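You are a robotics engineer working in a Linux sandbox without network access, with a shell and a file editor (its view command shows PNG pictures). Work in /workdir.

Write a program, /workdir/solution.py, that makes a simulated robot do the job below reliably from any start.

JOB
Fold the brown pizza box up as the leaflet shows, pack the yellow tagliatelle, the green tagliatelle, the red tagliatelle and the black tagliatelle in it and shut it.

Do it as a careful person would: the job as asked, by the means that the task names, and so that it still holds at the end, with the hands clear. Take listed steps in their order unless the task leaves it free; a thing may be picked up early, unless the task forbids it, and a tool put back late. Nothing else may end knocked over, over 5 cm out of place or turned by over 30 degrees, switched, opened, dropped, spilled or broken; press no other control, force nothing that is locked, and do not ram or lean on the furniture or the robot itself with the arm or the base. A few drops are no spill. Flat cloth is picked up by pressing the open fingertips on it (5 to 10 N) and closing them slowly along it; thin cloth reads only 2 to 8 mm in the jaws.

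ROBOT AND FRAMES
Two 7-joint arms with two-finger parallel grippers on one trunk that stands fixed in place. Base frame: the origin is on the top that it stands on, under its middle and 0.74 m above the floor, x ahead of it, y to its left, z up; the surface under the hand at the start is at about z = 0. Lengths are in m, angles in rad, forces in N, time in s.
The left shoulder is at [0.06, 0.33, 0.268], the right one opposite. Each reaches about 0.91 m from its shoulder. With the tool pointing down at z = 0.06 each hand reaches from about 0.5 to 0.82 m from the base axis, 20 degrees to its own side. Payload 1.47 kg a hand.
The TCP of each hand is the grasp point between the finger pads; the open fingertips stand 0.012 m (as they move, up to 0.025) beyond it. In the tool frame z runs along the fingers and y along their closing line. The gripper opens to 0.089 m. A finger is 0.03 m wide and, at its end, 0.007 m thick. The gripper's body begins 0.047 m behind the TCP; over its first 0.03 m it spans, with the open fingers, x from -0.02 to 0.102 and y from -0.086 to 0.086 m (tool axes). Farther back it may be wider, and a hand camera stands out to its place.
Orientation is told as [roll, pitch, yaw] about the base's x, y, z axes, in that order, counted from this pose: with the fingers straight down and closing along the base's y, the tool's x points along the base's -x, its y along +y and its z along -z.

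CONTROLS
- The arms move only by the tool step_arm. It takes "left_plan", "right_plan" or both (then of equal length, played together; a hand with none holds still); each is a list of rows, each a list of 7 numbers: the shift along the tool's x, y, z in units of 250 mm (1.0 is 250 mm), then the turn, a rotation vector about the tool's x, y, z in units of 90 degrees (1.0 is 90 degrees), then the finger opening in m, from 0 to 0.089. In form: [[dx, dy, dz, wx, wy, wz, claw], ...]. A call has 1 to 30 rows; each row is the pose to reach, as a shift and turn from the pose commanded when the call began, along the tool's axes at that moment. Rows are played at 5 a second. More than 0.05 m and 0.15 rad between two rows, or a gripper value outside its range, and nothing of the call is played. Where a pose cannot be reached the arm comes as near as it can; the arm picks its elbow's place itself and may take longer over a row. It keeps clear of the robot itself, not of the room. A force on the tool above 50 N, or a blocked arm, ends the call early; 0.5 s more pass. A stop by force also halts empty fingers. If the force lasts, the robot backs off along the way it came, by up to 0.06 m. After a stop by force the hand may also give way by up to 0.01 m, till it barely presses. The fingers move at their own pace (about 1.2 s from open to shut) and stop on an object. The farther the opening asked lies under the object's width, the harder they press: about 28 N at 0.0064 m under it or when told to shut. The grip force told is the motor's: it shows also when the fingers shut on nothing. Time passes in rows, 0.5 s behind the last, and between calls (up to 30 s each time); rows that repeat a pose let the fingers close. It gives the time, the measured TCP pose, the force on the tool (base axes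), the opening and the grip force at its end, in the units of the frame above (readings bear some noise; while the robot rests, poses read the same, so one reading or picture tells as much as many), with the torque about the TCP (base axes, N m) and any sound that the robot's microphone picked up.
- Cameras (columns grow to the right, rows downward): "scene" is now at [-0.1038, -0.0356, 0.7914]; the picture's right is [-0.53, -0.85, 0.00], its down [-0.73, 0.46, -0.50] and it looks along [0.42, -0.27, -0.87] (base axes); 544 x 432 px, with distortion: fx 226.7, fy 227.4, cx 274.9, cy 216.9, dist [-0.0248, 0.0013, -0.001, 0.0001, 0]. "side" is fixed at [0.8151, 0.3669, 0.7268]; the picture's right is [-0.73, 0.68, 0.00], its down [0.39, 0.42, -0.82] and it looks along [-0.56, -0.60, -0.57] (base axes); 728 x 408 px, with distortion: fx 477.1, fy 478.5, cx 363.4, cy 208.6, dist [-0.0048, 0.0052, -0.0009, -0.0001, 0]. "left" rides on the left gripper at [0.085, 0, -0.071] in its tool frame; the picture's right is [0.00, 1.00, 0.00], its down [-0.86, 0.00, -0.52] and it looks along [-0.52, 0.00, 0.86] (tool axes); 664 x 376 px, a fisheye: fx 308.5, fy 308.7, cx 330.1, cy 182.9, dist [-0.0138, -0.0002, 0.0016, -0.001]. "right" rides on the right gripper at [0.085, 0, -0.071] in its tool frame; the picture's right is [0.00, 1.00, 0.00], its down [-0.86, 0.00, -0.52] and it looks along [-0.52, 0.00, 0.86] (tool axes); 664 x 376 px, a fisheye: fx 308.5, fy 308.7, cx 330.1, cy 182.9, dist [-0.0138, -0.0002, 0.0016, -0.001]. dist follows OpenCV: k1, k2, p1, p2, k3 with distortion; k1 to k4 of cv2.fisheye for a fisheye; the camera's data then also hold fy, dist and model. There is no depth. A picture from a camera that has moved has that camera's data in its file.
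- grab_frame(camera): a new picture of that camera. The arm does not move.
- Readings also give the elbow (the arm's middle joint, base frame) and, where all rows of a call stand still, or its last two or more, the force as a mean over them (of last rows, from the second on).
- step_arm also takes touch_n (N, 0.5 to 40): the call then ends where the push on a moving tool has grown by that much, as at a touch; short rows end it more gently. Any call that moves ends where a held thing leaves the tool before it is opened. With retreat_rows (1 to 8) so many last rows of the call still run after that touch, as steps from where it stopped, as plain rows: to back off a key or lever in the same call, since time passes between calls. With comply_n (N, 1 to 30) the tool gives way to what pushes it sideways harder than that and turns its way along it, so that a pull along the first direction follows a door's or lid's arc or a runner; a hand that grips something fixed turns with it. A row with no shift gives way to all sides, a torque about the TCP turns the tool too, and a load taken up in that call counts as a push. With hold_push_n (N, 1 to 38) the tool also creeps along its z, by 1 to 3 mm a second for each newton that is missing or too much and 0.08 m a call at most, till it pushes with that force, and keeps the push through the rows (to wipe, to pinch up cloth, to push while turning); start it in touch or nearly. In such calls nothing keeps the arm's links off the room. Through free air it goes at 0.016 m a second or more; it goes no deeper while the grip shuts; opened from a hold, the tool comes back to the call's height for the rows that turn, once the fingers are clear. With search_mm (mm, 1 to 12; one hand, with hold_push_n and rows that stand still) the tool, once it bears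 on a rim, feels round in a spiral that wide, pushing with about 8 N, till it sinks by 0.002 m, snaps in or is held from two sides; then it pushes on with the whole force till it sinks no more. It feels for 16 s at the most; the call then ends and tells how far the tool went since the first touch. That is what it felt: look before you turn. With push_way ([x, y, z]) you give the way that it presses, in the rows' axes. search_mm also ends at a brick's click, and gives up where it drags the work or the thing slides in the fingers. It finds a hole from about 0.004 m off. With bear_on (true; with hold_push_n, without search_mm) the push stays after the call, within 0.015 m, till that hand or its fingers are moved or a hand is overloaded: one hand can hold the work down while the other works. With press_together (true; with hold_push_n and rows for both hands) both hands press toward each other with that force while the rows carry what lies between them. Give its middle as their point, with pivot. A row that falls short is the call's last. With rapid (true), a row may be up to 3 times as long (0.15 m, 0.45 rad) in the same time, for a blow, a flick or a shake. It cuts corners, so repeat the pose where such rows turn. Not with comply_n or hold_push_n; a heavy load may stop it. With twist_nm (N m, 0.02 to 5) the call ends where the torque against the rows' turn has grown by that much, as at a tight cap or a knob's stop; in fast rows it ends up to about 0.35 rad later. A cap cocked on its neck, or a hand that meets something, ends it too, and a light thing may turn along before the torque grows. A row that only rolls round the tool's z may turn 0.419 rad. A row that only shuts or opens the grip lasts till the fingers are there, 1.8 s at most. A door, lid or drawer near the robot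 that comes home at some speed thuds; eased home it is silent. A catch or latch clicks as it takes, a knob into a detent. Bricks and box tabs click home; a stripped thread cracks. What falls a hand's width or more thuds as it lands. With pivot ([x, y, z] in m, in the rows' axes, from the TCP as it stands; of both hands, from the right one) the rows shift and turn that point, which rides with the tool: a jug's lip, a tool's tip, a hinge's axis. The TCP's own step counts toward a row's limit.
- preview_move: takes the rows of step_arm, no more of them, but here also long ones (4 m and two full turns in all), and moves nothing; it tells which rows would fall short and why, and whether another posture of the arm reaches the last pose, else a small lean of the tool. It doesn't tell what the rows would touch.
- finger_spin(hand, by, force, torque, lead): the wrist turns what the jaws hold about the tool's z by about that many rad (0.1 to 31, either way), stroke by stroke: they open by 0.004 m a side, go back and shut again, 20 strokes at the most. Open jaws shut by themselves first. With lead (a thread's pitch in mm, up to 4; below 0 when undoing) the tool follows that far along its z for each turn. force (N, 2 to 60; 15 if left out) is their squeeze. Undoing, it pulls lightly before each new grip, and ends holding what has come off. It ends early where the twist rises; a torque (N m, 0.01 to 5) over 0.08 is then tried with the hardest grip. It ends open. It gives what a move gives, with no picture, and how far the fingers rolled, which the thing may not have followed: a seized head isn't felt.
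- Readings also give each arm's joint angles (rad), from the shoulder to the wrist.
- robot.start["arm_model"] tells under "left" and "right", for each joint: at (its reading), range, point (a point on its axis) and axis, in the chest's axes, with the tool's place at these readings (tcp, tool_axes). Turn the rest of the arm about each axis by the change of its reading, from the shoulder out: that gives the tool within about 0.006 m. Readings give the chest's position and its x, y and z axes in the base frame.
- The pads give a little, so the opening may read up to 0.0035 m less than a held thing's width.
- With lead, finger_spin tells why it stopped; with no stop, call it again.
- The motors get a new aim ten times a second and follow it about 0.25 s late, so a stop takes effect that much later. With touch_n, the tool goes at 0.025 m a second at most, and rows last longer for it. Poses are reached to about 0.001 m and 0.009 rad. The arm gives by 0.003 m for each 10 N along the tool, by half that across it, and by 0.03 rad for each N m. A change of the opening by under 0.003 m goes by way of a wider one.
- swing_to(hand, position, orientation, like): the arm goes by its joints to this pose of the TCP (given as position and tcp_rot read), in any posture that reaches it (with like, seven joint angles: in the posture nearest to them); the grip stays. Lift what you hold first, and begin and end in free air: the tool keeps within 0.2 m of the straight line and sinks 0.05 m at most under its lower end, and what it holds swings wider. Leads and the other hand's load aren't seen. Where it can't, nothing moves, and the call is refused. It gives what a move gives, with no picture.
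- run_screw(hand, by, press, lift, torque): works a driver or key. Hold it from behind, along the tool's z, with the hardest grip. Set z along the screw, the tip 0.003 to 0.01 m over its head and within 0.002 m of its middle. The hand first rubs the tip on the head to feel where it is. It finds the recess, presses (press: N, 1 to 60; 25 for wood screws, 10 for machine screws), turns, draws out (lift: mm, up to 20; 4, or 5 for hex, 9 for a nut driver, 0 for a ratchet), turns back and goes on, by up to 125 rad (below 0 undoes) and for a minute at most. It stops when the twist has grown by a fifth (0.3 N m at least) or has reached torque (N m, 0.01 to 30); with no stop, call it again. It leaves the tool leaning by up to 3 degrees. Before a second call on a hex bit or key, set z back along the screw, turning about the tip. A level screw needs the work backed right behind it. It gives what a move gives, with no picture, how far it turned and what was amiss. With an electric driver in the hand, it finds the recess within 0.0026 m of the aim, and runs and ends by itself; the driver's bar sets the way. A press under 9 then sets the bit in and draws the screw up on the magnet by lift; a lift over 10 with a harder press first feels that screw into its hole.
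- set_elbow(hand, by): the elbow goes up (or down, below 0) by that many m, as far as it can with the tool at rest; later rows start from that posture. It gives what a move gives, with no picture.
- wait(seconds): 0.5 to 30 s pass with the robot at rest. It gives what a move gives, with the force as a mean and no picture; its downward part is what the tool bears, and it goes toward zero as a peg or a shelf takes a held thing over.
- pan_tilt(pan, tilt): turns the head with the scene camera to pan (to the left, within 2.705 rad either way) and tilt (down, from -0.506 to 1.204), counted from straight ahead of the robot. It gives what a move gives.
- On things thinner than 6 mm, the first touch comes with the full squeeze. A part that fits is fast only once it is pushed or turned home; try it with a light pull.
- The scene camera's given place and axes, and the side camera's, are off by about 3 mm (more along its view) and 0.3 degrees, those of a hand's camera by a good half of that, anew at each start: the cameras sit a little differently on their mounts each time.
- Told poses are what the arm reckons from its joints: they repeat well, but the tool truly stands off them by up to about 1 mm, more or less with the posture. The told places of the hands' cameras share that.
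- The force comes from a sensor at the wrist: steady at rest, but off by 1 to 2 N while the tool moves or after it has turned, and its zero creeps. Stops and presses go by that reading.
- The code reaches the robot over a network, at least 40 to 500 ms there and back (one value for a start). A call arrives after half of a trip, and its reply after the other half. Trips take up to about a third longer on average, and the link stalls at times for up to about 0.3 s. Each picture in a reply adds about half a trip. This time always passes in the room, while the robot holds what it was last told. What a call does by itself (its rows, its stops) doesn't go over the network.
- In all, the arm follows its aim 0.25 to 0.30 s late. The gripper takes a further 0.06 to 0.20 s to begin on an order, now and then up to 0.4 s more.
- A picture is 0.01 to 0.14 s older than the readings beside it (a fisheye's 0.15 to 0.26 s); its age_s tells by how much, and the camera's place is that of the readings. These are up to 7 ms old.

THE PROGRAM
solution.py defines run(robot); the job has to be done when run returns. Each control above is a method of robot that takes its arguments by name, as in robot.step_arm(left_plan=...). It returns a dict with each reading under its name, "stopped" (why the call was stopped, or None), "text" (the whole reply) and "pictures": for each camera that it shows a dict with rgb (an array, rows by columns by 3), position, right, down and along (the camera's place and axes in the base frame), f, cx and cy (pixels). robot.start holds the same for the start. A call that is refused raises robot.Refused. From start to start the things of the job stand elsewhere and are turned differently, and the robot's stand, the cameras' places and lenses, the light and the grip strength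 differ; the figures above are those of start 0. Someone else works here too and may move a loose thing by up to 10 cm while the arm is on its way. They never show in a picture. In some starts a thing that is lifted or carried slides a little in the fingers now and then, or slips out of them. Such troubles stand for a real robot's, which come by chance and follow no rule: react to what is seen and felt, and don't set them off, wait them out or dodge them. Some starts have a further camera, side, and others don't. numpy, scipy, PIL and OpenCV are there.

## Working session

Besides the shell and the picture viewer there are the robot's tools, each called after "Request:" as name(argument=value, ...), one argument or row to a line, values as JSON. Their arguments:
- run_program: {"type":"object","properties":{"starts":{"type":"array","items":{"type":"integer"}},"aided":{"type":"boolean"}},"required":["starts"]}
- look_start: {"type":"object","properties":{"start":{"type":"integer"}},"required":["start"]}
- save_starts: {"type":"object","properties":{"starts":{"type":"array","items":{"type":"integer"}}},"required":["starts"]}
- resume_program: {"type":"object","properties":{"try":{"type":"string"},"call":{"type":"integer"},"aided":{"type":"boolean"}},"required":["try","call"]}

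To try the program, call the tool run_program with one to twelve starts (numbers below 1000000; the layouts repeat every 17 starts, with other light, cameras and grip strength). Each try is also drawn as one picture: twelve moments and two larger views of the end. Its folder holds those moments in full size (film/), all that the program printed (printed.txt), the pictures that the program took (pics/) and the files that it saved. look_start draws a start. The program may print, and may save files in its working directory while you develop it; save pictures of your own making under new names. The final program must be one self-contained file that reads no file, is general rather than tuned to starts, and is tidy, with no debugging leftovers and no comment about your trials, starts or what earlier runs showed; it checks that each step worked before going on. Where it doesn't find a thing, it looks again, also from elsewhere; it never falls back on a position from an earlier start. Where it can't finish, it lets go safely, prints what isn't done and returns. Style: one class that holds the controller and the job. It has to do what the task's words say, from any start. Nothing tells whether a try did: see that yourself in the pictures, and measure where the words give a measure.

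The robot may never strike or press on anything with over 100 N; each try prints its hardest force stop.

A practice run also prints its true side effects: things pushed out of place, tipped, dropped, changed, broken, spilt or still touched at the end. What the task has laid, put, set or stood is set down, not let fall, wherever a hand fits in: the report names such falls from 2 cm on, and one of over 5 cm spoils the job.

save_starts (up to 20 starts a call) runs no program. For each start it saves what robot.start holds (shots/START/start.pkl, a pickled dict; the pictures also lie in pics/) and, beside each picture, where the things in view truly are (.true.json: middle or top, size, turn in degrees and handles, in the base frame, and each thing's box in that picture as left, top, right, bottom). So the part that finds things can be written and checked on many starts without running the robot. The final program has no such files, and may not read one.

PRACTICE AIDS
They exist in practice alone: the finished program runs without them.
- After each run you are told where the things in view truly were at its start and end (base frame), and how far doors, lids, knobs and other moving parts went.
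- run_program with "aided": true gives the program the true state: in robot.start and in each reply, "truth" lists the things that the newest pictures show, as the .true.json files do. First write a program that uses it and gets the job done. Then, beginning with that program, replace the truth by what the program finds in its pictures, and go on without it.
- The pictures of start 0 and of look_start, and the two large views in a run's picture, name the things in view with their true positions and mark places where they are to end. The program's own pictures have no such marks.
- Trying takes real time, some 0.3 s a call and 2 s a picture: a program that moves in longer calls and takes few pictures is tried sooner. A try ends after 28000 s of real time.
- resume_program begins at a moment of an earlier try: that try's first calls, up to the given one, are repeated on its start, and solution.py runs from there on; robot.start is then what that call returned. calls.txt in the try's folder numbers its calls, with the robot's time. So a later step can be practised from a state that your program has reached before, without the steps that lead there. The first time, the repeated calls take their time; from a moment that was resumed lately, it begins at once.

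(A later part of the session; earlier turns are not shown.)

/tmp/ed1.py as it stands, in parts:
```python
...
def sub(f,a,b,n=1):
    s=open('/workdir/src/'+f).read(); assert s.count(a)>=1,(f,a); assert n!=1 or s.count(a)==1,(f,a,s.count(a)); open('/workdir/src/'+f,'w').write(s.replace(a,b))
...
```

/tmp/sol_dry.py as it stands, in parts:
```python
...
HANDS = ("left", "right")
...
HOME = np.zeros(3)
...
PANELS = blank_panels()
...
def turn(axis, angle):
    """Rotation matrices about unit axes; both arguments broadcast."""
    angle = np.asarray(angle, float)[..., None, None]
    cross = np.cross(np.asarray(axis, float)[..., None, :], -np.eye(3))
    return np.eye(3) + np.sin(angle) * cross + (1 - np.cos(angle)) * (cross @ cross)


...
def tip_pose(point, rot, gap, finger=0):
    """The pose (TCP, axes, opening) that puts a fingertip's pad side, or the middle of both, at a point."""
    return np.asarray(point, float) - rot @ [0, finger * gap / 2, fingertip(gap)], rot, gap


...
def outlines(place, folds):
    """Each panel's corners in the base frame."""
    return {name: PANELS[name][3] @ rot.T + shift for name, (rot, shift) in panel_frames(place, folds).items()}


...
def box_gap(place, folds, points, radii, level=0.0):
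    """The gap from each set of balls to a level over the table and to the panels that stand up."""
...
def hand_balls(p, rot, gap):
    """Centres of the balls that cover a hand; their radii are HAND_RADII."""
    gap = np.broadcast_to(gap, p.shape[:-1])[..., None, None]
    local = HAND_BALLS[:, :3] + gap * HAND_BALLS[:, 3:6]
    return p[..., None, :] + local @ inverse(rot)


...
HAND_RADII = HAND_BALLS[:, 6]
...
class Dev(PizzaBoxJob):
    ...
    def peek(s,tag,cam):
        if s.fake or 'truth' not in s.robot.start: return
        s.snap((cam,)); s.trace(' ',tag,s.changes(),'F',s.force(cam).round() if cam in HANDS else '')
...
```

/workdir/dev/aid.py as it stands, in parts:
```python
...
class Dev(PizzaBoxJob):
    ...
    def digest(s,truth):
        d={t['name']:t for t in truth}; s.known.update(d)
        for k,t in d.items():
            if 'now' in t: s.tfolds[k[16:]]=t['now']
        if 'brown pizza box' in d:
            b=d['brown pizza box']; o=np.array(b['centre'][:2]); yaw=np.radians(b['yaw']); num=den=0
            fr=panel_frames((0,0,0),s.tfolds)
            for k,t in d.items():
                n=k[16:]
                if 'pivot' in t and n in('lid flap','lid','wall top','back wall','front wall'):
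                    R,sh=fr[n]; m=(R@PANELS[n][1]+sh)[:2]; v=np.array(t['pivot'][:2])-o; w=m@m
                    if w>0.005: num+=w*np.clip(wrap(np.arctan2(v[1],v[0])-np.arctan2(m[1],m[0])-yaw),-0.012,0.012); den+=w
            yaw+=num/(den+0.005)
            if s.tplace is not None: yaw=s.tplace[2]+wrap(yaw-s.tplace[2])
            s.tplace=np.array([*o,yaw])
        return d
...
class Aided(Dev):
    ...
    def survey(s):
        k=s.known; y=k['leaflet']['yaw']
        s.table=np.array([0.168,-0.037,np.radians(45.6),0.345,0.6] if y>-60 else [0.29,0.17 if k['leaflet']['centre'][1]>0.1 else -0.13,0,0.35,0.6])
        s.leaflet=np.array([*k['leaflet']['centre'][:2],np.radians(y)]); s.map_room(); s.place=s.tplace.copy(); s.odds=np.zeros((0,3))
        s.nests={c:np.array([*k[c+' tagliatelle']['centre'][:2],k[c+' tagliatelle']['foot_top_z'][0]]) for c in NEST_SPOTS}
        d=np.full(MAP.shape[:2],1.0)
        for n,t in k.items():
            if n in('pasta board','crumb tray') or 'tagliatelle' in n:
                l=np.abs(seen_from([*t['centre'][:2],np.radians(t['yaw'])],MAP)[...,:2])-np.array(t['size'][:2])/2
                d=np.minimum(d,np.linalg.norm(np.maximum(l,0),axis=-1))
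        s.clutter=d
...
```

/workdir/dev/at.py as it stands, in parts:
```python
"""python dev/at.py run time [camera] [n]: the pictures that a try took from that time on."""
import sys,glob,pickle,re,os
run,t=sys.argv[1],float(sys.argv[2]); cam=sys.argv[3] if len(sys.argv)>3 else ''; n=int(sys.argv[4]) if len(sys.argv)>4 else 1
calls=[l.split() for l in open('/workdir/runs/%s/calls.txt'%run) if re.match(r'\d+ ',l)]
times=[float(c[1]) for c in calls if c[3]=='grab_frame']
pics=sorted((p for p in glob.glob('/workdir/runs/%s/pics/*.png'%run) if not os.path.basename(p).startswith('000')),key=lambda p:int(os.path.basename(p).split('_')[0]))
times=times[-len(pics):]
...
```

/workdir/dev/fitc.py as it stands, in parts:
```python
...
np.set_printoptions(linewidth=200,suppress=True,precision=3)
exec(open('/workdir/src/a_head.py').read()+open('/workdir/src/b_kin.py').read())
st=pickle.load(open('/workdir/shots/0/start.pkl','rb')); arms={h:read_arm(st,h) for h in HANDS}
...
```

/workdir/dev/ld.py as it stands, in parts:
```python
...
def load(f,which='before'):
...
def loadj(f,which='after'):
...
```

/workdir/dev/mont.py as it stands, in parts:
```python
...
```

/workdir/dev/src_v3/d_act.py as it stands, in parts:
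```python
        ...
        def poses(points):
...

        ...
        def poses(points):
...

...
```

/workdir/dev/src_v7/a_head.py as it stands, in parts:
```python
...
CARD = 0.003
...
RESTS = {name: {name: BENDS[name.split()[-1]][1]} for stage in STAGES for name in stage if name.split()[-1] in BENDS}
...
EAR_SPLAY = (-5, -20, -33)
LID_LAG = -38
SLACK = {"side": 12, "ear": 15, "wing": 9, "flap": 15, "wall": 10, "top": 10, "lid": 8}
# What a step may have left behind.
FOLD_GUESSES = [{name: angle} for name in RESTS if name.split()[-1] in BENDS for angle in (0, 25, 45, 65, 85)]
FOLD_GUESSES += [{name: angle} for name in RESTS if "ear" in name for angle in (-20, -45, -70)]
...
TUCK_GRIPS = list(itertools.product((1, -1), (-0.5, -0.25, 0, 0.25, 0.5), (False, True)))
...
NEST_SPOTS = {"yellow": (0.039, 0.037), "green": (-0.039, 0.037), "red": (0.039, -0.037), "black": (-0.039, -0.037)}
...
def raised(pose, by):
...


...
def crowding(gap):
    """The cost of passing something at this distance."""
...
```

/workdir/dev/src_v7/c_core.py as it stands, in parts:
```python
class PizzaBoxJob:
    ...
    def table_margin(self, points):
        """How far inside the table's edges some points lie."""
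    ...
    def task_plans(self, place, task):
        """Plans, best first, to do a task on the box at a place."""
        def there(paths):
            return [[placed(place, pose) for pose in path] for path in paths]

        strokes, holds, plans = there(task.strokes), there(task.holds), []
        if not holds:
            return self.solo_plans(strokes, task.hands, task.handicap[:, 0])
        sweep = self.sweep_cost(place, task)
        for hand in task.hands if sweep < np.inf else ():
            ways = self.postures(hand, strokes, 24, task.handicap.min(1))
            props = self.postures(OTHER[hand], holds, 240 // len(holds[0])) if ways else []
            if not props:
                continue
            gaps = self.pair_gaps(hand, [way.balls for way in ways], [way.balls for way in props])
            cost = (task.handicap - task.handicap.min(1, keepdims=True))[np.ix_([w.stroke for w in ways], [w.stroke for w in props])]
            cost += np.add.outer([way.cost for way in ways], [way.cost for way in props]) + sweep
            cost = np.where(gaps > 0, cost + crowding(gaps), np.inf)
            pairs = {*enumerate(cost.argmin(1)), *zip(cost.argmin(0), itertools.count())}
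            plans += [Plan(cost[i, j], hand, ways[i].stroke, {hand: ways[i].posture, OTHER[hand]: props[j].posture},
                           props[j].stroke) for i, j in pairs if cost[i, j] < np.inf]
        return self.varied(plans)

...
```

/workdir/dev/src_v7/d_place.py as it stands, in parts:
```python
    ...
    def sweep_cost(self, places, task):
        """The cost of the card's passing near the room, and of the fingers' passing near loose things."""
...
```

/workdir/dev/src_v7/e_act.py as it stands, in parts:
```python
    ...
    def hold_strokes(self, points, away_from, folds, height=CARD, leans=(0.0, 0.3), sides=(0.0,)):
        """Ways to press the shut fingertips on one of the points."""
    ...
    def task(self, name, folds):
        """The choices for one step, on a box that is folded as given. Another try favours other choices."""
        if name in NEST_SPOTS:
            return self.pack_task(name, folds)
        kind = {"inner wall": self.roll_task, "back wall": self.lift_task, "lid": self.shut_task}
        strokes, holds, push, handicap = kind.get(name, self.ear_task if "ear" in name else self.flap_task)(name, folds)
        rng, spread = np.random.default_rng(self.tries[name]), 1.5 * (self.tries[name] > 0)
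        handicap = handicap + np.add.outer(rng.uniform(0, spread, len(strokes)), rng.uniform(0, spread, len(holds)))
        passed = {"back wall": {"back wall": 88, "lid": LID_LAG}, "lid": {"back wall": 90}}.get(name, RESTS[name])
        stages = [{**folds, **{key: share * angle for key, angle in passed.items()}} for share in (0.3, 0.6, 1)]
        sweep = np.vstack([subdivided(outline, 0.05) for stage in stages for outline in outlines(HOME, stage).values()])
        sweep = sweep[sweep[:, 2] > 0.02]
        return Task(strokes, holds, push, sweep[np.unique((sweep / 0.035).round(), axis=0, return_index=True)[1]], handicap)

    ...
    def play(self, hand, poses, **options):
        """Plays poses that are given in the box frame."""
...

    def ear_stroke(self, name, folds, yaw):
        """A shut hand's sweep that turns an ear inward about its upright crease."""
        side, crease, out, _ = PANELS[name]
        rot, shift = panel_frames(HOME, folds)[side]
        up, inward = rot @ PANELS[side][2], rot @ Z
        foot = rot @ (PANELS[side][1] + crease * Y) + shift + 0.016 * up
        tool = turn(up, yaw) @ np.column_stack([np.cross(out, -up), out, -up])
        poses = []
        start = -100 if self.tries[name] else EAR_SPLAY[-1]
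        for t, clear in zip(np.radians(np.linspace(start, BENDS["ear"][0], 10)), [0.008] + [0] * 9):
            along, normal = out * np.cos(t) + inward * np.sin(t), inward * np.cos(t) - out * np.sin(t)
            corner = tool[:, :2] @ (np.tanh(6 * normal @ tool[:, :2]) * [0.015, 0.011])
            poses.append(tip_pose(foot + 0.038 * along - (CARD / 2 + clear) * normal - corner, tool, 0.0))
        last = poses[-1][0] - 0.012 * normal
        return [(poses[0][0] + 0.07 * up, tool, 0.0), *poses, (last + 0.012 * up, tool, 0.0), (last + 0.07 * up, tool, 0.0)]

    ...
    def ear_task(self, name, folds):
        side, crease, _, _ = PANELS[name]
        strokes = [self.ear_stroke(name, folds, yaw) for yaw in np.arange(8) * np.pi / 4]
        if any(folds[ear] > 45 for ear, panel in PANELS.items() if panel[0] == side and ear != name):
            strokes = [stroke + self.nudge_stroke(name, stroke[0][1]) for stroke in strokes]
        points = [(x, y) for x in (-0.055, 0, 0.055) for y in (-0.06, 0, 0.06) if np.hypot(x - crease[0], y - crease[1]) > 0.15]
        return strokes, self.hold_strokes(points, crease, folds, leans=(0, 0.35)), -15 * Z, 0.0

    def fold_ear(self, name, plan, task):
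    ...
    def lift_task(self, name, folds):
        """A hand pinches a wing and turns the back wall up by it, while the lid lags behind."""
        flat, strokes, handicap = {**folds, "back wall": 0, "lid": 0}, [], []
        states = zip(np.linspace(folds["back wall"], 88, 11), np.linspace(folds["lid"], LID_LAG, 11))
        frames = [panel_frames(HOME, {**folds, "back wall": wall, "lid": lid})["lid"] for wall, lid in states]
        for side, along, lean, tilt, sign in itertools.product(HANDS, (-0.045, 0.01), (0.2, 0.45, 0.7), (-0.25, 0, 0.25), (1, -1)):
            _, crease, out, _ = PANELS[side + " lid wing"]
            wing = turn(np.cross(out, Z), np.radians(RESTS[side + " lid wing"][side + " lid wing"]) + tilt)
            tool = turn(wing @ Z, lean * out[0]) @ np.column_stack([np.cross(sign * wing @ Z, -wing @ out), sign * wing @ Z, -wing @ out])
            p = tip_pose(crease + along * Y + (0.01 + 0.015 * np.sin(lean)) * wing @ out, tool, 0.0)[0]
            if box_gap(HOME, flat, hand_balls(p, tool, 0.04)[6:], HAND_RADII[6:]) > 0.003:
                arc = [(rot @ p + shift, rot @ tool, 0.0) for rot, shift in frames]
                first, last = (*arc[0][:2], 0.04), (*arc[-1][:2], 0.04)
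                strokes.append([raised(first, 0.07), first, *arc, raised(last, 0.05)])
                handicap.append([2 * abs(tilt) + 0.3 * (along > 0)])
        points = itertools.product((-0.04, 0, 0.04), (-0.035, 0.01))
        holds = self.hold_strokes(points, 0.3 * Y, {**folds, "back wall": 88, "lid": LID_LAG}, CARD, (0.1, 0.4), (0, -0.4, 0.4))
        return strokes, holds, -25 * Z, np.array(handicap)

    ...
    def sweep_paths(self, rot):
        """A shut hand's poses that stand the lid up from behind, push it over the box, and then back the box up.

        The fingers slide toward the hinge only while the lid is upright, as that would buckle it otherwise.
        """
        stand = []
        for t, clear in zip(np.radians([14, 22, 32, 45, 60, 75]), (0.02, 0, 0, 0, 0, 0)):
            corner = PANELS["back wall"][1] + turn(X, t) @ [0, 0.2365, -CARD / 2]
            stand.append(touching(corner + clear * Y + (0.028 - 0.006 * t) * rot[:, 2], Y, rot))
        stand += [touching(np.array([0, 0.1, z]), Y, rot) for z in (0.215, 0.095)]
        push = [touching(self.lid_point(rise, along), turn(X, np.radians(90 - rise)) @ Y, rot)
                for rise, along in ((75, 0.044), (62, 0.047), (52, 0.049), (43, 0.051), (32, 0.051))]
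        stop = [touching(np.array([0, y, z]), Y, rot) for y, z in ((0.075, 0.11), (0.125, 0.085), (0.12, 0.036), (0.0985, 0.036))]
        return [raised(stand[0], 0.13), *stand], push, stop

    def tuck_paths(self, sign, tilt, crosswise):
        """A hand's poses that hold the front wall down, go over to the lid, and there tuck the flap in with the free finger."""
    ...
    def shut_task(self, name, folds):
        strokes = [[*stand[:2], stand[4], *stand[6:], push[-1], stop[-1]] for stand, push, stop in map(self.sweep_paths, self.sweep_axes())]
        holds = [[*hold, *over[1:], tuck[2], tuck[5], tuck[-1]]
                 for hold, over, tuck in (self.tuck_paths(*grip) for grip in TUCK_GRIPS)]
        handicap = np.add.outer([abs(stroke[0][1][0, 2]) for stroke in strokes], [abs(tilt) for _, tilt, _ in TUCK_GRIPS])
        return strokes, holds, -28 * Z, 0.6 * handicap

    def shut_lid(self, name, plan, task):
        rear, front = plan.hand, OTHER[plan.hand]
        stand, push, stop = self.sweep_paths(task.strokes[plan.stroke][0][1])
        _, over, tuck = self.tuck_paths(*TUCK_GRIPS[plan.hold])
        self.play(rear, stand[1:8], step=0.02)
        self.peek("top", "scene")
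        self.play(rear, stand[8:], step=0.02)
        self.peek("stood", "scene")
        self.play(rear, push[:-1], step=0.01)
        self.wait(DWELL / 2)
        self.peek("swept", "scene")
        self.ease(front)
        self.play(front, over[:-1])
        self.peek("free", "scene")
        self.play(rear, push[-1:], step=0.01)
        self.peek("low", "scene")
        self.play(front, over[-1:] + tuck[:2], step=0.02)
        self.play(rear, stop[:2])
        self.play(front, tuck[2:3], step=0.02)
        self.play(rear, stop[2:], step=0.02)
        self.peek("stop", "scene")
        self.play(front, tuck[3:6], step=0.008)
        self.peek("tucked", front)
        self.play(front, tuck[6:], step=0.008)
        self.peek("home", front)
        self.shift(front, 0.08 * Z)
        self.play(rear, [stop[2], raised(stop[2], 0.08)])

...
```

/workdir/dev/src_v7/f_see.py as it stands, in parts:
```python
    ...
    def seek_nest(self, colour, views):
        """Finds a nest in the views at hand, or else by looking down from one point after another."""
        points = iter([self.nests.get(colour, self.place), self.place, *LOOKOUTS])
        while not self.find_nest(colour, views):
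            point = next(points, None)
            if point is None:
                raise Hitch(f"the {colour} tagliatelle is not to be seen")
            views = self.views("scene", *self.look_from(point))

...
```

View /workdir/pics/m.png

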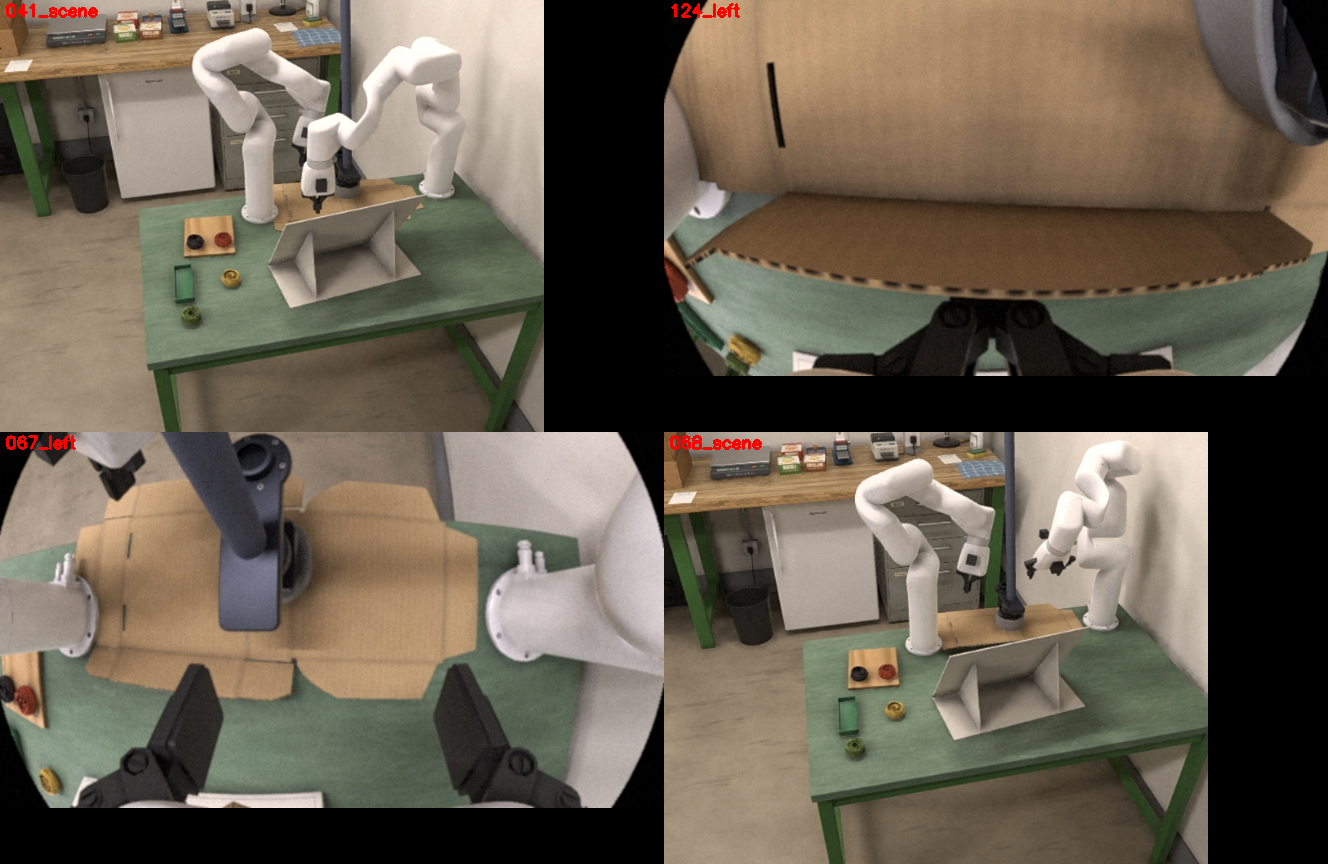

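```bash
cd /workdir; cat dev/ld.py; cat dev/dry.sh; cat dev/fake.py 2>/dev/null | head -80; ls dev
```

```text
import sys,glob,pickle,os
os.environ['OMP_NUM_THREADS']='1'
exec(compile(''.join(open(f).read() for f in sorted(glob.glob('/workdir/src/*.py'))),'src','exec'))
np.set_printoptions(linewidth=200,suppress=True,precision=3)
def short(n): return ''.join(w[0] for w in n.split()).upper()
class Off(PizzaBoxJob):
    def __init__(s): s.tries=Counter()
    def trace(s,*a): pass
    def log(s,*a,**k): pass
def load(f,which='before'):
    d=pickle.load(open(f,'rb')); j=Off()
    for k,v in d[which].items(): setattr(j,k,v)
    views=[]
    for cam,pic,clear in d['shots']:
        pic={**pic,'rgb':cv2.imdecode(pic['rgb'],1)}; h,w=pic['rgb'].shape[:2]
        views.append(j.view(cam,pic,np.unpackbits(clear)[:h*w].reshape(h,w)>0))
    return j,views,d
exec(open('/workdir/dev/model.py').read())
def loadj(f,which='after'):
    j,views,d=load(f,which); j.now=d['now']; j.vias={}; j.shunned=[np.full(7,np.inf)]; j.heard=''
    st={**d['now'],'arm_model':ARM_MODEL}; j.arms={h:read_arm(st,h) for h in HANDS}; j.aim={h:j.pose(h) for h in HANDS}; j.map_room()
    return j,views,d
def diag(j,hand,strokes):
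    arm=j.arms[hand]
    keys = np.unique(np.linspace(0, len(strokes[0]) - 1, 8).round().astype(int))
    p, rot, gap = (np.array([[stroke[k][i] for k in keys] for stroke in strokes]) for i in range(3))
    able = np.flatnonzero(j.room_gap(hand_balls(p, rot, gap), HAND_RADII).min(1) > 0)
    q = backward(arm, p[able, 0, None], rot[able, 0, None], np.linspace(-2.85, 2.85, 20))
    which = np.broadcast_to(able[:, None], q.shape[:-1]).ravel(); q=q.reshape(-1,7); n0=(j.joint_room(hand, q) > 0.1).sum()
    good = (j.joint_room(hand, q) > 0.1) & (np.abs(q[:, 1]) < 1.25) & (np.abs(q[:, 2]) < 1.9)
    which,q=which[good],q[good]; path=[q]
    if not len(q): print(' ',hand,'able',len(able),'none',n0); return
    for k in range(1,len(keys)): path.append(follow(arm,path[-1],p[which,k],rot[which,k]))
    path=np.stack(path,1); tcp,axes,links,_=forward(arm,path)
    balls=np.concatenate([links,hand_balls(tcp,axes,gap[which])],-2)
    clear,room=j.arm_gap(hand,balls),j.joint_room(hand,path).min(1); conv=np.linalg.norm(tcp-p[which],axis=-1).max(1)<0.002
    lo,hi=arm['range'].T; viol=((path<lo+0.08)|(path>hi-0.08)).any(1).sum(0)
    print(' ',hand,'able',len(able),'ik',n0,len(q),'clear',(clear>0).sum(0),'room',(room>0.08).sum(),'conv',conv.sum(),'all',((clear.min(1)>0)&(room>0.08)&conv).sum(),'viol',viol)
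#!/bin/bash
# dry runs of the given layouts, summarised
mkdir -p /tmp/dry; cd /tmp/dry
echo "$@" | tr ' ' '\n' | OMP_NUM_THREADS=1 xargs -P 2 -I{} sh -c 'python /workdir/dev/fake.py {} v > {}.txt 2>&1'
for n in "$@"; do echo "$n: drags $(grep -c ' drag ' $n.txt) slides $(grep -c ' slide ' $n.txt) noroute $(grep -c 'NO ROUTE' $n.txt) hitch $(grep -c HITCH $n.txt) | $(grep STEP $n.txt | sed -E 's/.*STEP [a-z ]+ ([0-9.]+) .*/\1/' | tr '\n' ' ')| $(tail -2 $n.txt | tr '\n' ' ' | sed 's/The box is folded, packed and shut./OK/' | cut -c1-150)"; done
import os,sys,pickle,json,glob,time
import numpy as np
class Fake:
    class Refused(Exception): pass
    def __init__(s,n,ns):
        s.ns=ns; s.start=pickle.load(open('/workdir/shots/%d/start.pkl'%n,'rb')); tr={}
        for f in glob.glob('/workdir/shots/%d/pics/*.true.json'%n):
            for t in json.load(open(f))['things']: tr[t['name']]=t
        s.start['truth']=list(tr.values()); s.state=dict(s.start); s.state['truth']=[]; s.arms={h:ns['read_arm'](s.start,h) for h in('left','right')}
    def set(s,h,q):
        p,R=s.ns['forward'](s.arms[h],q)[:2]; s.state[h+'_joint angles']=list(q); s.state[h+'_position']=list(p)
        s.state[h+'_tcp_rot']=list(s.ns['Rotation'].from_matrix(R@s.ns['TOOL_DOWN']).as_euler('xyz'))
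    def swing_to(s,hand,position,orientation,like):
        s.state['clock']+=0.9+np.abs(np.array(like)-s.state[hand+'_joint angles']).max()/0.88; s.set(hand,np.array(like)); return dict(s.state)
    def step_arm(s,left_plan=None,right_plan=None,**kw):
        Rot=s.ns['Rotation']
        for h,rows in(('left',left_plan),('right',right_plan)):
            if rows is None: continue
            q=np.array(s.state[h+'_joint angles']); p,R=s.ns['forward'](s.arms[h],q)[:2]
            for r in rows: q=s.ns['follow'](s.arms[h],q,p+R@np.array(r[:3])*0.25,R@Rot.from_rotvec(np.array(r[3:6])*np.pi/2).as_matrix())
            g=rows[-1][6]; s.set(h,q); s.state[h+'_opening']=0.054 if g==0.049 else max(g,0.001); s.state[h+'_grasp_force']=10*(g==0.049); s.state['text']='click'; s.state['clock']+=0.6+0.2*len(rows); s.state[h+'_contact_force']=[0,0,25]
        return dict(s.state)
    def wait(s,seconds):
        s.state["clock"]+=seconds; return dict(s.state)
    def grab_frame(s,camera): return {'truth':[]}
if __name__=='__main__':
    ns={}; exec(compile(open(os.environ.get('SOL','/workdir/solution.py')).read(),'solution','exec'),ns); ns['Dev'].verbose=len(sys.argv)>2; ns['Aided'].press=lambda s,h,hold,push:s.play(h,hold[1:]); ns['Aided'].pry=lambda s,n,h,o,l:(s.play(h,s.edge_stroke(*o,[(l,0.01),(l/2,l)])),0)[1]; ns['run'](Fake(int(sys.argv[1]),ns))
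aid.py
at.py
d_act_old.py
d_act_v2.py
data.py
dry.sh
e1.py
e2.py
e3.py
e4.py
e5.py
e6.py
e7.py
fake.py
fitc.py
kin.py
last.sh
ld.py
lib0.py
mk.sh
model.py
mont.py
ov.py
res.py
src_v3
src_v4
src_v5
src_v6
src_v7
st.py
t1.py
t2.py
t3.py
t4.py
t5.py
t6.py
t7.py
tr.sh
vis.py
vt.py
x0.py
x1.py
x2.py
x3.py
x4.py
x5.py
x6.py
x7.py
x8.py
x9.py
```

```bash
cd /workdir; python dev/mont.py 2 1.0 $(python dev/at.py 060_start74 189 scene) $(python dev/at.py 060_start74 200 "" 3); grep candidate runs/060_start74/trace.txt | sed -n 1,50p | cut -c1-120 | awk '$1==189' | head -12
```

```text
189 candidate [ 0.23  0.12 -0.51] [10.569 12.781] 2.9396271222782753 None
189 candidate [ 0.23  0.12 -0.51] [10.569 12.781] 2.9396271222782753 None
```

View /workdir/pics/m.png

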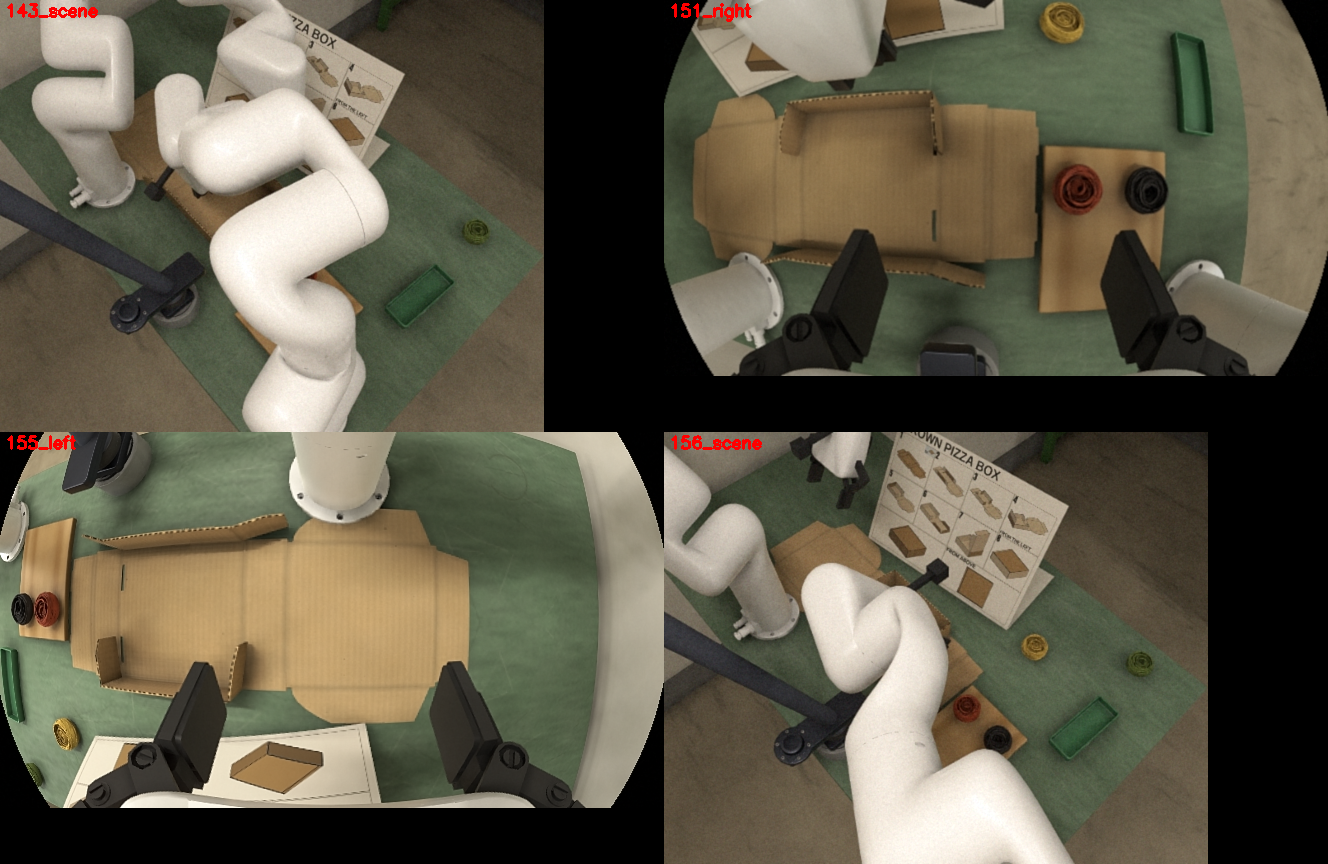

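```bash
cd /workdir; cat > /tmp/q1.py <<'E'
exec(open('/workdir/dev/ld.py').read())
j,v,d=loadj('/workdir/runs/060_start68/look036.pkl')
folds=j.folds
flat={**folds, "back wall": 0, "lid": 0}; k=0
for side, along, lean, tilt, sign in itertools.product(HANDS, (-0.045, 0.01), (0.2, 0.45, 0.7), (-0.25, 0, 0.25), (1, -1)):
    _, crease, out, _ = PANELS[side + " lid wing"]
    wing = turn(np.cross(out, Z), np.radians(91) + tilt)
    tool = turn(wing @ Z, lean * out[0]) @ np.column_stack([np.cross(sign * wing @ Z, -wing @ out), sign * wing @ Z, -wing @ out])
    p = tip_pose(crease + along * Y + (0.01 + 0.015 * np.sin(lean)) * wing @ out, tool, 0.0)[0]
    if box_gap(HOME, flat, hand_balls(p, tool, 0.04)[6:], HAND_RADII[6:]) > 0.003:
        if k in (36,42,46,61,62,63): print(k,side,along,lean,tilt,sign,tool[:,2])
        k+=1
print(k)
E
python /tmp/q1.py; grep -h -B1 -A3 "STEP back wall" runs/05[0-9]_*/trace.txt | grep -E "STEP back|lifted|after" | cut -c1-90 | head -50
```

```text
36 right -0.045 0.2 0 -1 [ 0.017 -0.199 -0.98 ]
42 right -0.045 0.45 0 -1 [ 0.016 -0.435 -0.9  ]
46 right -0.045 0.7 0 1 [ 0.013 -0.644 -0.765]
61 right 0.01 0.7 -0.25 -1 [-0.176 -0.644 -0.744]
62 right 0.01 0.7 0 1 [ 0.013 -0.644 -0.765]
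63 right 0.01 0.7 0 -1 [ 0.013 -0.644 -0.765]
66
576 STEP back wall 1.93 left 6 [-0.011 -0.028  0.031]
598   lifted RBE=90 RLW=92 F 
776 STEP back wall 2.59 left 5 [-0.051 -0.021  0.031]
796   lifted L=4 RBE=89 LBE=89 F 
713 STEP back wall 2.98 right 5 [-0.011 -0.022  0.031]
734   lifted WT=78 L=5 RBE=89 F 
513 STEP back wall 2.16 left 4 [-0.051 -0.021  0.031]
532   lifted L=4 RBE=89 LBE=89 F 
```

```bash
cd /workdir; cat /tmp/ed1.py; cat > /tmp/e.py <<'E'
exec(open('/tmp/ed1.py').read())
f='/workdir/src/e_act.py'
sub(f,'''        passed = {"back wall": {"back wall": 88, "lid": LID_LAG}, "lid": {"back wall": 90}}.get(name, RESTS[name])
        stages = [{**folds, **{key: share * angle for key, angle in passed.items()}} for share in (0.3, 0.6, 1)]
''','''        passed = SWEEPS.get(name, RESTS[name])
        stages = [{**folds, **{key: share * angle for key, angle in passed.items()}} for share in (0.25, 0.5, 0.75, 1)]
''')
sub('/workdir/src/a_head.py','''LID_LAG = -38
''','''LID_LAG = -38
SWEEPS = {"right side": {"right side": 150}, "left side": {"left side": 150},
          "back wall": {"back wall": 88, "lid": LID_LAG}, "lid": {"back wall": 90}}
''')
# ears with a lean
sub(f,'''    def ear_stroke(self, name, folds, yaw):
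        """A shut hand's sweep that turns an ear inward about its upright crease."""''','''    def ear_stroke(self, name, folds, yaw, lean):
        """A sweep that turns an ear inward about its upright crease, for a shut hand that leans over the box."""''')
sub(f,'''        tool = turn(up, yaw) @ np.column_stack([np.cross(out, -up), out, -up])
''','''        tool = turn(np.cross(up, inward), lean) @ turn(up, yaw) @ np.column_stack([np.cross(out, -up), out, -up])
''')
sub(f,'''            poses.append(tip_pose(foot + 0.038 * along - (CARD / 2 + clear) * normal - corner, tool, 0.0))
''','''            clear += 0.037 * lean * max(np.cos(t), 0)
            poses.append(tip_pose(foot + 0.038 * along - (CARD / 2 + clear) * normal - corner, tool, 0.0))
''')
sub(f,'''        strokes = [self.ear_stroke(name, folds, yaw) for yaw in np.arange(8) * np.pi / 4]
''','''        options = list(itertools.product(np.arange(8) * np.pi / 4, (0, 0.35)))
        strokes = [self.ear_stroke(name, folds, *option) for option in options]
''')
sub(f,'''leans=(0, 0.35)), -15 * Z, 0.0
''','''leans=(0, 0.35)), -15 * Z, np.array(options)[:, 1:]
''')
# lift: no outward tilt, holds on the front wall
sub(f,'''(0.2, 0.45, 0.7), (-0.25, 0, 0.25), (1, -1)):''','''(0.2, 0.45, 0.7), (0.03, 0.22), (1, -1)):''')
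sub(f,'''        points = itertools.product((-0.04, 0, 0.04), (-0.035, 0.01))
        holds = self.hold_strokes(points, 0.3 * Y, {**folds, "back wall": 88, "lid": LID_LAG}, CARD, (0.1, 0.4), (0, -0.4, 0.4))
''','''        holds = [self.tuck_paths(*grip)[0] for grip in TUCK_GRIPS]
        if not set(NEST_SPOTS) & set(self.done):
            holds += self.hold_strokes(itertools.product((-0.04, 0, 0.04), (-0.035, 0.01)), 0.3 * Y,
                                       {**folds, **SWEEPS[name]}, CARD, (0.1, 0.4), (0, -0.4, 0.4))
''')
# shut: lower start, slanted approach
sub(f,'''zip(np.radians([14, 22, 32, 45, 60, 75]), (0.02, 0, 0, 0, 0, 0)):''','''zip(np.radians([9, 11, 22, 32, 45, 60, 75]), (0.025, 0, 0, 0, 0, 0, 0)):''')
sub(f,'''        return [raised(stand[0], 0.13), *stand], push, stop''','''        return [(stand[0][0] + 0.1 * Z - 0.045 * rot[:, 2], rot, 0.0), *stand], push, stop''')
sub(f,'''[[*stand[:2], stand[4], *stand[6:], push[-1], stop[-1]]''','''[[*stand[:2], stand[5], *stand[7:], push[-1], stop[-1]]''')
sub(f,'''        self.play(rear, stand[1:8], step=0.02)
        self.peek("top", "scene")
        self.play(rear, stand[8:], step=0.02)
''','''        self.play(rear, stand[1:], step=0.02)
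''')
f='/workdir/src/c_core.py'
sub(f,'''        sweep = self.sweep_cost(place, task)
''','''        sweep = self.sweep_cost(place, task)
        overhang = 50.0 * (self.table_margin(np.array([hold[1][0] + 0.024 * hold[1][1][:, 2] for hold in holds])) < 0.015)
''')
sub(f,'''240 // len(holds[0])) if ways''','''240 // len(holds[0]), overhang) if ways''')
sub(f,'''            cost = np.where(gaps > 0, cost + crowding(gaps), np.inf)''','''            cost = np.where((gaps > 0) & (cost < 50), cost + crowding(gaps), np.inf)''')
E
python /tmp/e.py; grep -n "def sweep_cost" -A10 src/d_place.py | head -3; sed -n 1,200p /tmp/dry/13.txt | grep -v -E "NO ROUTE" | cut -c1-110 | head -60
```

```text
import re
def sub(f,a,b,n=1):
    s=open('/workdir/src/'+f).read(); assert s.count(a)>=1,(f,a); assert n!=1 or s.count(a)==1,(f,a,s.count(a)); open('/workdir/src/'+f,'w').write(s.replace(a,b))
def cut(f,a,b,new):
    s=open('/workdir/src/'+f).read(); i=s.index(a); k=s.index(b,i) if b else len(s); open('/workdir/src/'+f,'w').write(s[:i]+new+s[k:])
4:    def sweep_cost(self, places, task):
5-        """The cost of the card's passing near the room, and of the fingers' passing near loose things."""
6-        places = np.asarray(places)
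0    here right side 4.94
0    candidate [ 0.2   -0.05  -6.044] [1.455 2.037] 3.0675329703334193 6.734471989481436
0    candidate [ 0.2    0.01  -6.044] [1.96  1.785] 2.7737333673536133 4.194350698386798
0    candidate [ 0.18  -0.13  -6.044] [1.238 2.367] 3.6144405114027984 2.7566463478844483
0    candidate [ 0.22   0.09  -6.044] [1.785 0.578] 4.369583276319053 1.672582971943477
0    candidate [ 0.2   -0.09  -6.044] [1.465 1.256] 3.3421689676317623 1.879696436517555
0    candidate [ 0.2    0.03  -6.044] [1.441 1.868] 3.237678082734523 2.9176358124417714
0    candidate [ 0.18  -0.03  -6.044] [1.264   inf] 3.6430793568208313 3.138972052957368
0    candidate [ 0.18  -0.09  -6.044] [1.511 2.43 ] 3.372614110296568 2.867543529342533
2    drag 0.28 left [ 0.18  -0.13  -6.044]
9    here left side 2.75
17    STEP left side 2.75 left 45 [ 0.115 -0.031  0.028]
35    here right side 6.28
35    candidate [ 0.2   -0.01  -6.044] [0.791] 0.9081591939418847 5.608584114606369
35    candidate [  0.26   0.15 313.98] [0.547] 1.2452005898159126 4.038886516855325
35    candidate [  0.34    0.19  303.979] [0.534] 1.5367062651978127 2.7978512288785913
35    candidate [  0.38    0.21  113.965] [0.483] 1.7639847710053203 2.558195925571464
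35    candidate [  0.3     0.13  133.967] [0.445] 1.91881437871986 3.2377535478361796
35    candidate [  0.26    0.17  293.978] [0.43] 1.7433992747547689 2.660052971055958
35    candidate [  0.36    0.25  263.976] [0.492] 1.970054592458931 1.006297950137216
35    candidate [  0.3    0.17 313.98] [0.48] 1.3383917777555532 2.8295676818363695
44    STEP right side 6.28 right 48 [-0.055 -0.031  0.03 ]
61    here None inf
61    candidate [  0.3    0.15 313.98] [0.453 0.468 1.425 0.467] 1.4638409633049514 0.7965649792716304
61    candidate [ 0.22  -0.01  -6.044] [1.417 0.43  1.264 1.466] 1.8698376424484493 1.282289889832183
61    candidate [  0.34    0.17  303.979] [0.506 0.52  0.879 0.979] 1.6836704110085017 0.9535324431024779
61    candidate [  0.3    0.13 313.98] [0.45  0.465 1.417 0.461] 1.521067670414808 0.8234043706258453
61    candidate [  0.38    0.21  293.978] [0.547 0.799 0.463 1.8  ] 2.2784202142443926 0.619350599181029
61    candidate [ 0.22   0.01  -6.044] [1.375 0.488 1.266 1.607] 1.908844769174956 1.3546327637675926
61    candidate [  0.28    0.09  323.981] [0.437 0.493 2.365 1.676] 2.2440254353115594 1.1263437047264664
61    candidate [  0.38    0.21  113.965] [0.463 1.8   0.547 0.799] 2.6653915190132498 0.6193505991810297
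61 HITCH there is no room to work on the box
63    here None inf
63    candidate [  0.3    0.15 313.98] [0.453 0.468 1.425 0.467] 1.4638409633049514 0.8023799226382962
63    candidate [ 0.22  -0.01  -6.044] [1.417 0.43  1.264 1.466] 1.8698376424484493 1.2753015562530612
63    candidate [  0.34    0.17  303.979] [0.506 0.52  0.879 0.979] 1.6836704110085017 0.9511141120487214
63    candidate [  0.3    0.13 313.98] [0.45  0.465 1.417 0.461] 1.521067670414808 0.829219313992511
63    candidate [  0.38    0.21  293.978] [0.547 0.799 0.463 1.8  ] 2.2784202142443926 0.6202244771899856
63    candidate [ 0.22   0.01  -6.044] [1.375 0.488 1.266 1.607] 1.908844769174956 1.3604477071342582
63    candidate [  0.28    0.09  323.981] [0.437 0.493 2.365 1.676] 2.2440254353115594 1.1321586480931323
63    candidate [  0.38    0.21  113.965] [0.463 1.8   0.547 0.799] 2.6653915190132498 0.6202244771899864
63 HITCH there is no room to work on the box
63    here None inf
63    candidate [  0.3    0.15 313.98] [0.453 0.468 1.425 0.467] 1.4638409633049514 0.8023799226382962
63    candidate [ 0.22  -0.01  -6.044] [1.417 0.43  1.264 1.466] 1.8698376424484493 1.2753015562530612
63    candidate [  0.34    0.17  303.979] [0.506 0.52  0.879 0.979] 1.6836704110085017 0.9511141120487214
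63    candidate [  0.3    0.13 313.98] [0.45  0.465 1.417 0.461] 1.521067670414808 0.829219313992511
63    candidate [  0.38    0.21  293.978] [0.547 0.799 0.463 1.8  ] 2.2784202142443926 0.6202244771899856
63    candidate [ 0.22   0.01  -6.044] [1.375 0.488 1.266 1.607] 1.908844769174956 1.3604477071342582
63    candidate [  0.28    0.09  323.981] [0.437 0.493 2.365 1.676] 2.2440254353115594 1.1321586480931323
63    candidate [  0.38    0.21  113.965] [0.463 1.8   0.547 0.799] 2.6653915190132498 0.6202244771899864
63 HITCH there is no room to work on the box
63    here None inf
63    candidate [  0.3    0.15 313.98] [0.453 0.468 1.425 0.467] 1.4638409633049514 0.8023799226382962
63    candidate [ 0.22  -0.01  -6.044] [1.417 0.43  1.264 1.466] 1.8698376424484493 1.2753015562530612
63    candidate [  0.34    0.17  303.979] [0.506 0.52  0.879 0.979] 1.6836704110085017 0.9511141120487214
63    candidate [  0.3    0.13 313.98] [0.45  0.465 1.417 0.461] 1.521067670414808 0.829219313992511
63    candidate [  0.38    0.21  293.978] [0.547 0.799 0.463 1.8  ] 2.2784202142443926 0.6202244771899856
63    candidate [ 0.22   0.01  -6.044] [1.375 0.488 1.266 1.607] 1.908844769174956 1.3604477071342582
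63    candidate [  0.28    0.09  323.981] [0.437 0.493 2.365 1.676] 2.2440254353115594 1.1321586480931323Traceback (most recent call last):
  File "/tmp/e.py", line 3, in <module>
    sub(f,'''        passed = {"back wall": {"back wall": 88, "lid": LID_LAG}, "lid": {"back wall": 90}}.get(name, RESTS[name])
    ~~~^^^^^^^^^^^^^^^^^^^^^^^^^^^^^^^^^^^^^^^^^^^^^^^^^^^^^^^^^^^^^^^^^^^^^^^^^^^^^^^^^^^^^^^^^^^^^^^^^^^^^^^^^^^^^^^^^^^^^^^^
            stages = [{**folds, **{key: share * angle for key, angle in passed.items()}} for share in (0.3, 0.6, 1)]
            ^^^^^^^^^^^^^^^^^^^^^^^^^^^^^^^^^^^^^^^^^^^^^^^^^^^^^^^^^^^^^^^^^^^^^^^^^^^^^^^^^^^^^^^^^^^^^^^^^^^^^^^^
    ''','''        passed = SWEEPS.get(name, RESTS[name])
    ^^^^^^^^^^^^^^^^^^^^^^^^^^^^^^^^^^^^^^^^^^^^^^^^^^^^^
            stages = [{**folds, **{key: share * angle for key, angle in passed.items()}} for share in (0.25, 0.5, 0.75, 1)]
            ^^^^^^^^^^^^^^^^^^^^^^^^^^^^^^^^^^^^^^^^^^^^^^^^^^^^^^^^^^^^^^^^^^^^^^^^^^^^^^^^^^^^^^^^^^^^^^^^^^^^^^^^^^^^^^^
    ''')
    ^^^^
  File "<string>", line 3, in sub
FileNotFoundError: [Errno 2] No such file or directory: '/workdir/src//workdir/src/e_act.py'
```

```bash
cd /workdir; ls shots/13/pics shots/3/pics; cat > /tmp/lay.py <<'E'
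import sys
exec(open('/workdir/dev/ld.py').read())
import json
def draw(n,ax=None):
    tr={}
    for f in glob.glob('/workdir/shots/%d/pics/*.true.json'%n):
        for t in json.load(open(f))['things']: tr[t['name']]=t
    im=np.full((420,620,3),255,np.uint8); S=400
    def px(p): return np.round(np.c_[310-S*np.atleast_2d(p)[:,1],320-S*np.atleast_2d(p)[:,0]]).astype(np.int32)
    y=tr['leaflet']['yaw']
    tb=np.array([0.168,-0.037,np.radians(45.6),0.345,0.6] if y>-60 else [0.29,0.17 if tr['leaflet']['centre'][1]>0.1 else -0.13,0,0.35,0.6])
    def rect(c,yaw,h): return np.array([[sx*h[0],sy*h[1],0] for sx,sy in((1,1),(1,-1),(-1,-1),(-1,1))])@turn(Z,yaw).T+[c[0],c[1],0]
    cv2.polylines(im,[px(rect(tb,tb[2],tb[3:]))],True,(0,150,0),1)
    for k,t in tr.items():
        if k in('leaflet','pasta board','crumb tray') or 'tagliatelle' in k: cv2.polylines(im,[px(rect(t['centre'],np.radians(t['yaw']),np.array(t['size'])/2))],True,(0,0,0),1)
    b=tr['brown pizza box']
    for o in outlines((*b['centre'][:2],np.radians(b['yaw'])),{}).values(): cv2.polylines(im,[px(o)],True,(30,90,200),1)
    for c,r in(((0,0),0.055),((0.06,0.33),0.07),((0.06,-0.33),0.07)): cv2.circle(im,tuple(px(np.array(c))[0].tolist()),int(r*S),(200,0,0),1)
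    cv2.putText(im,str(n),(5,20),0,0.7,(0,0,255),2); return im
ims=[draw(int(a)) for a in sys.argv[1:]]
while len(ims)%3: ims.append(ims[0]*0)
cv2.imwrite('/workdir/pics/m.png',np.vstack([np.hstack(ims[i:i+3]) for i in range(0,len(ims),3)]))
E
python /tmp/lay.py 3 4 13 5 6 8
```

```text
shots/13/pics:
000_left.json
000_left.png
000_left.true.json
000_right.json
000_right.png
000_right.true.json
000_scene.json
000_scene.png
000_scene.true.json
000_side.json
000_side.png
000_side.true.json

shots/3/pics:
000_left.json
000_left.png
000_left.true.json
000_right.json
000_right.png
000_right.true.json
000_scene.json
000_scene.png
000_scene.true.json
000_side.json
000_side.png
000_side.true.json
```

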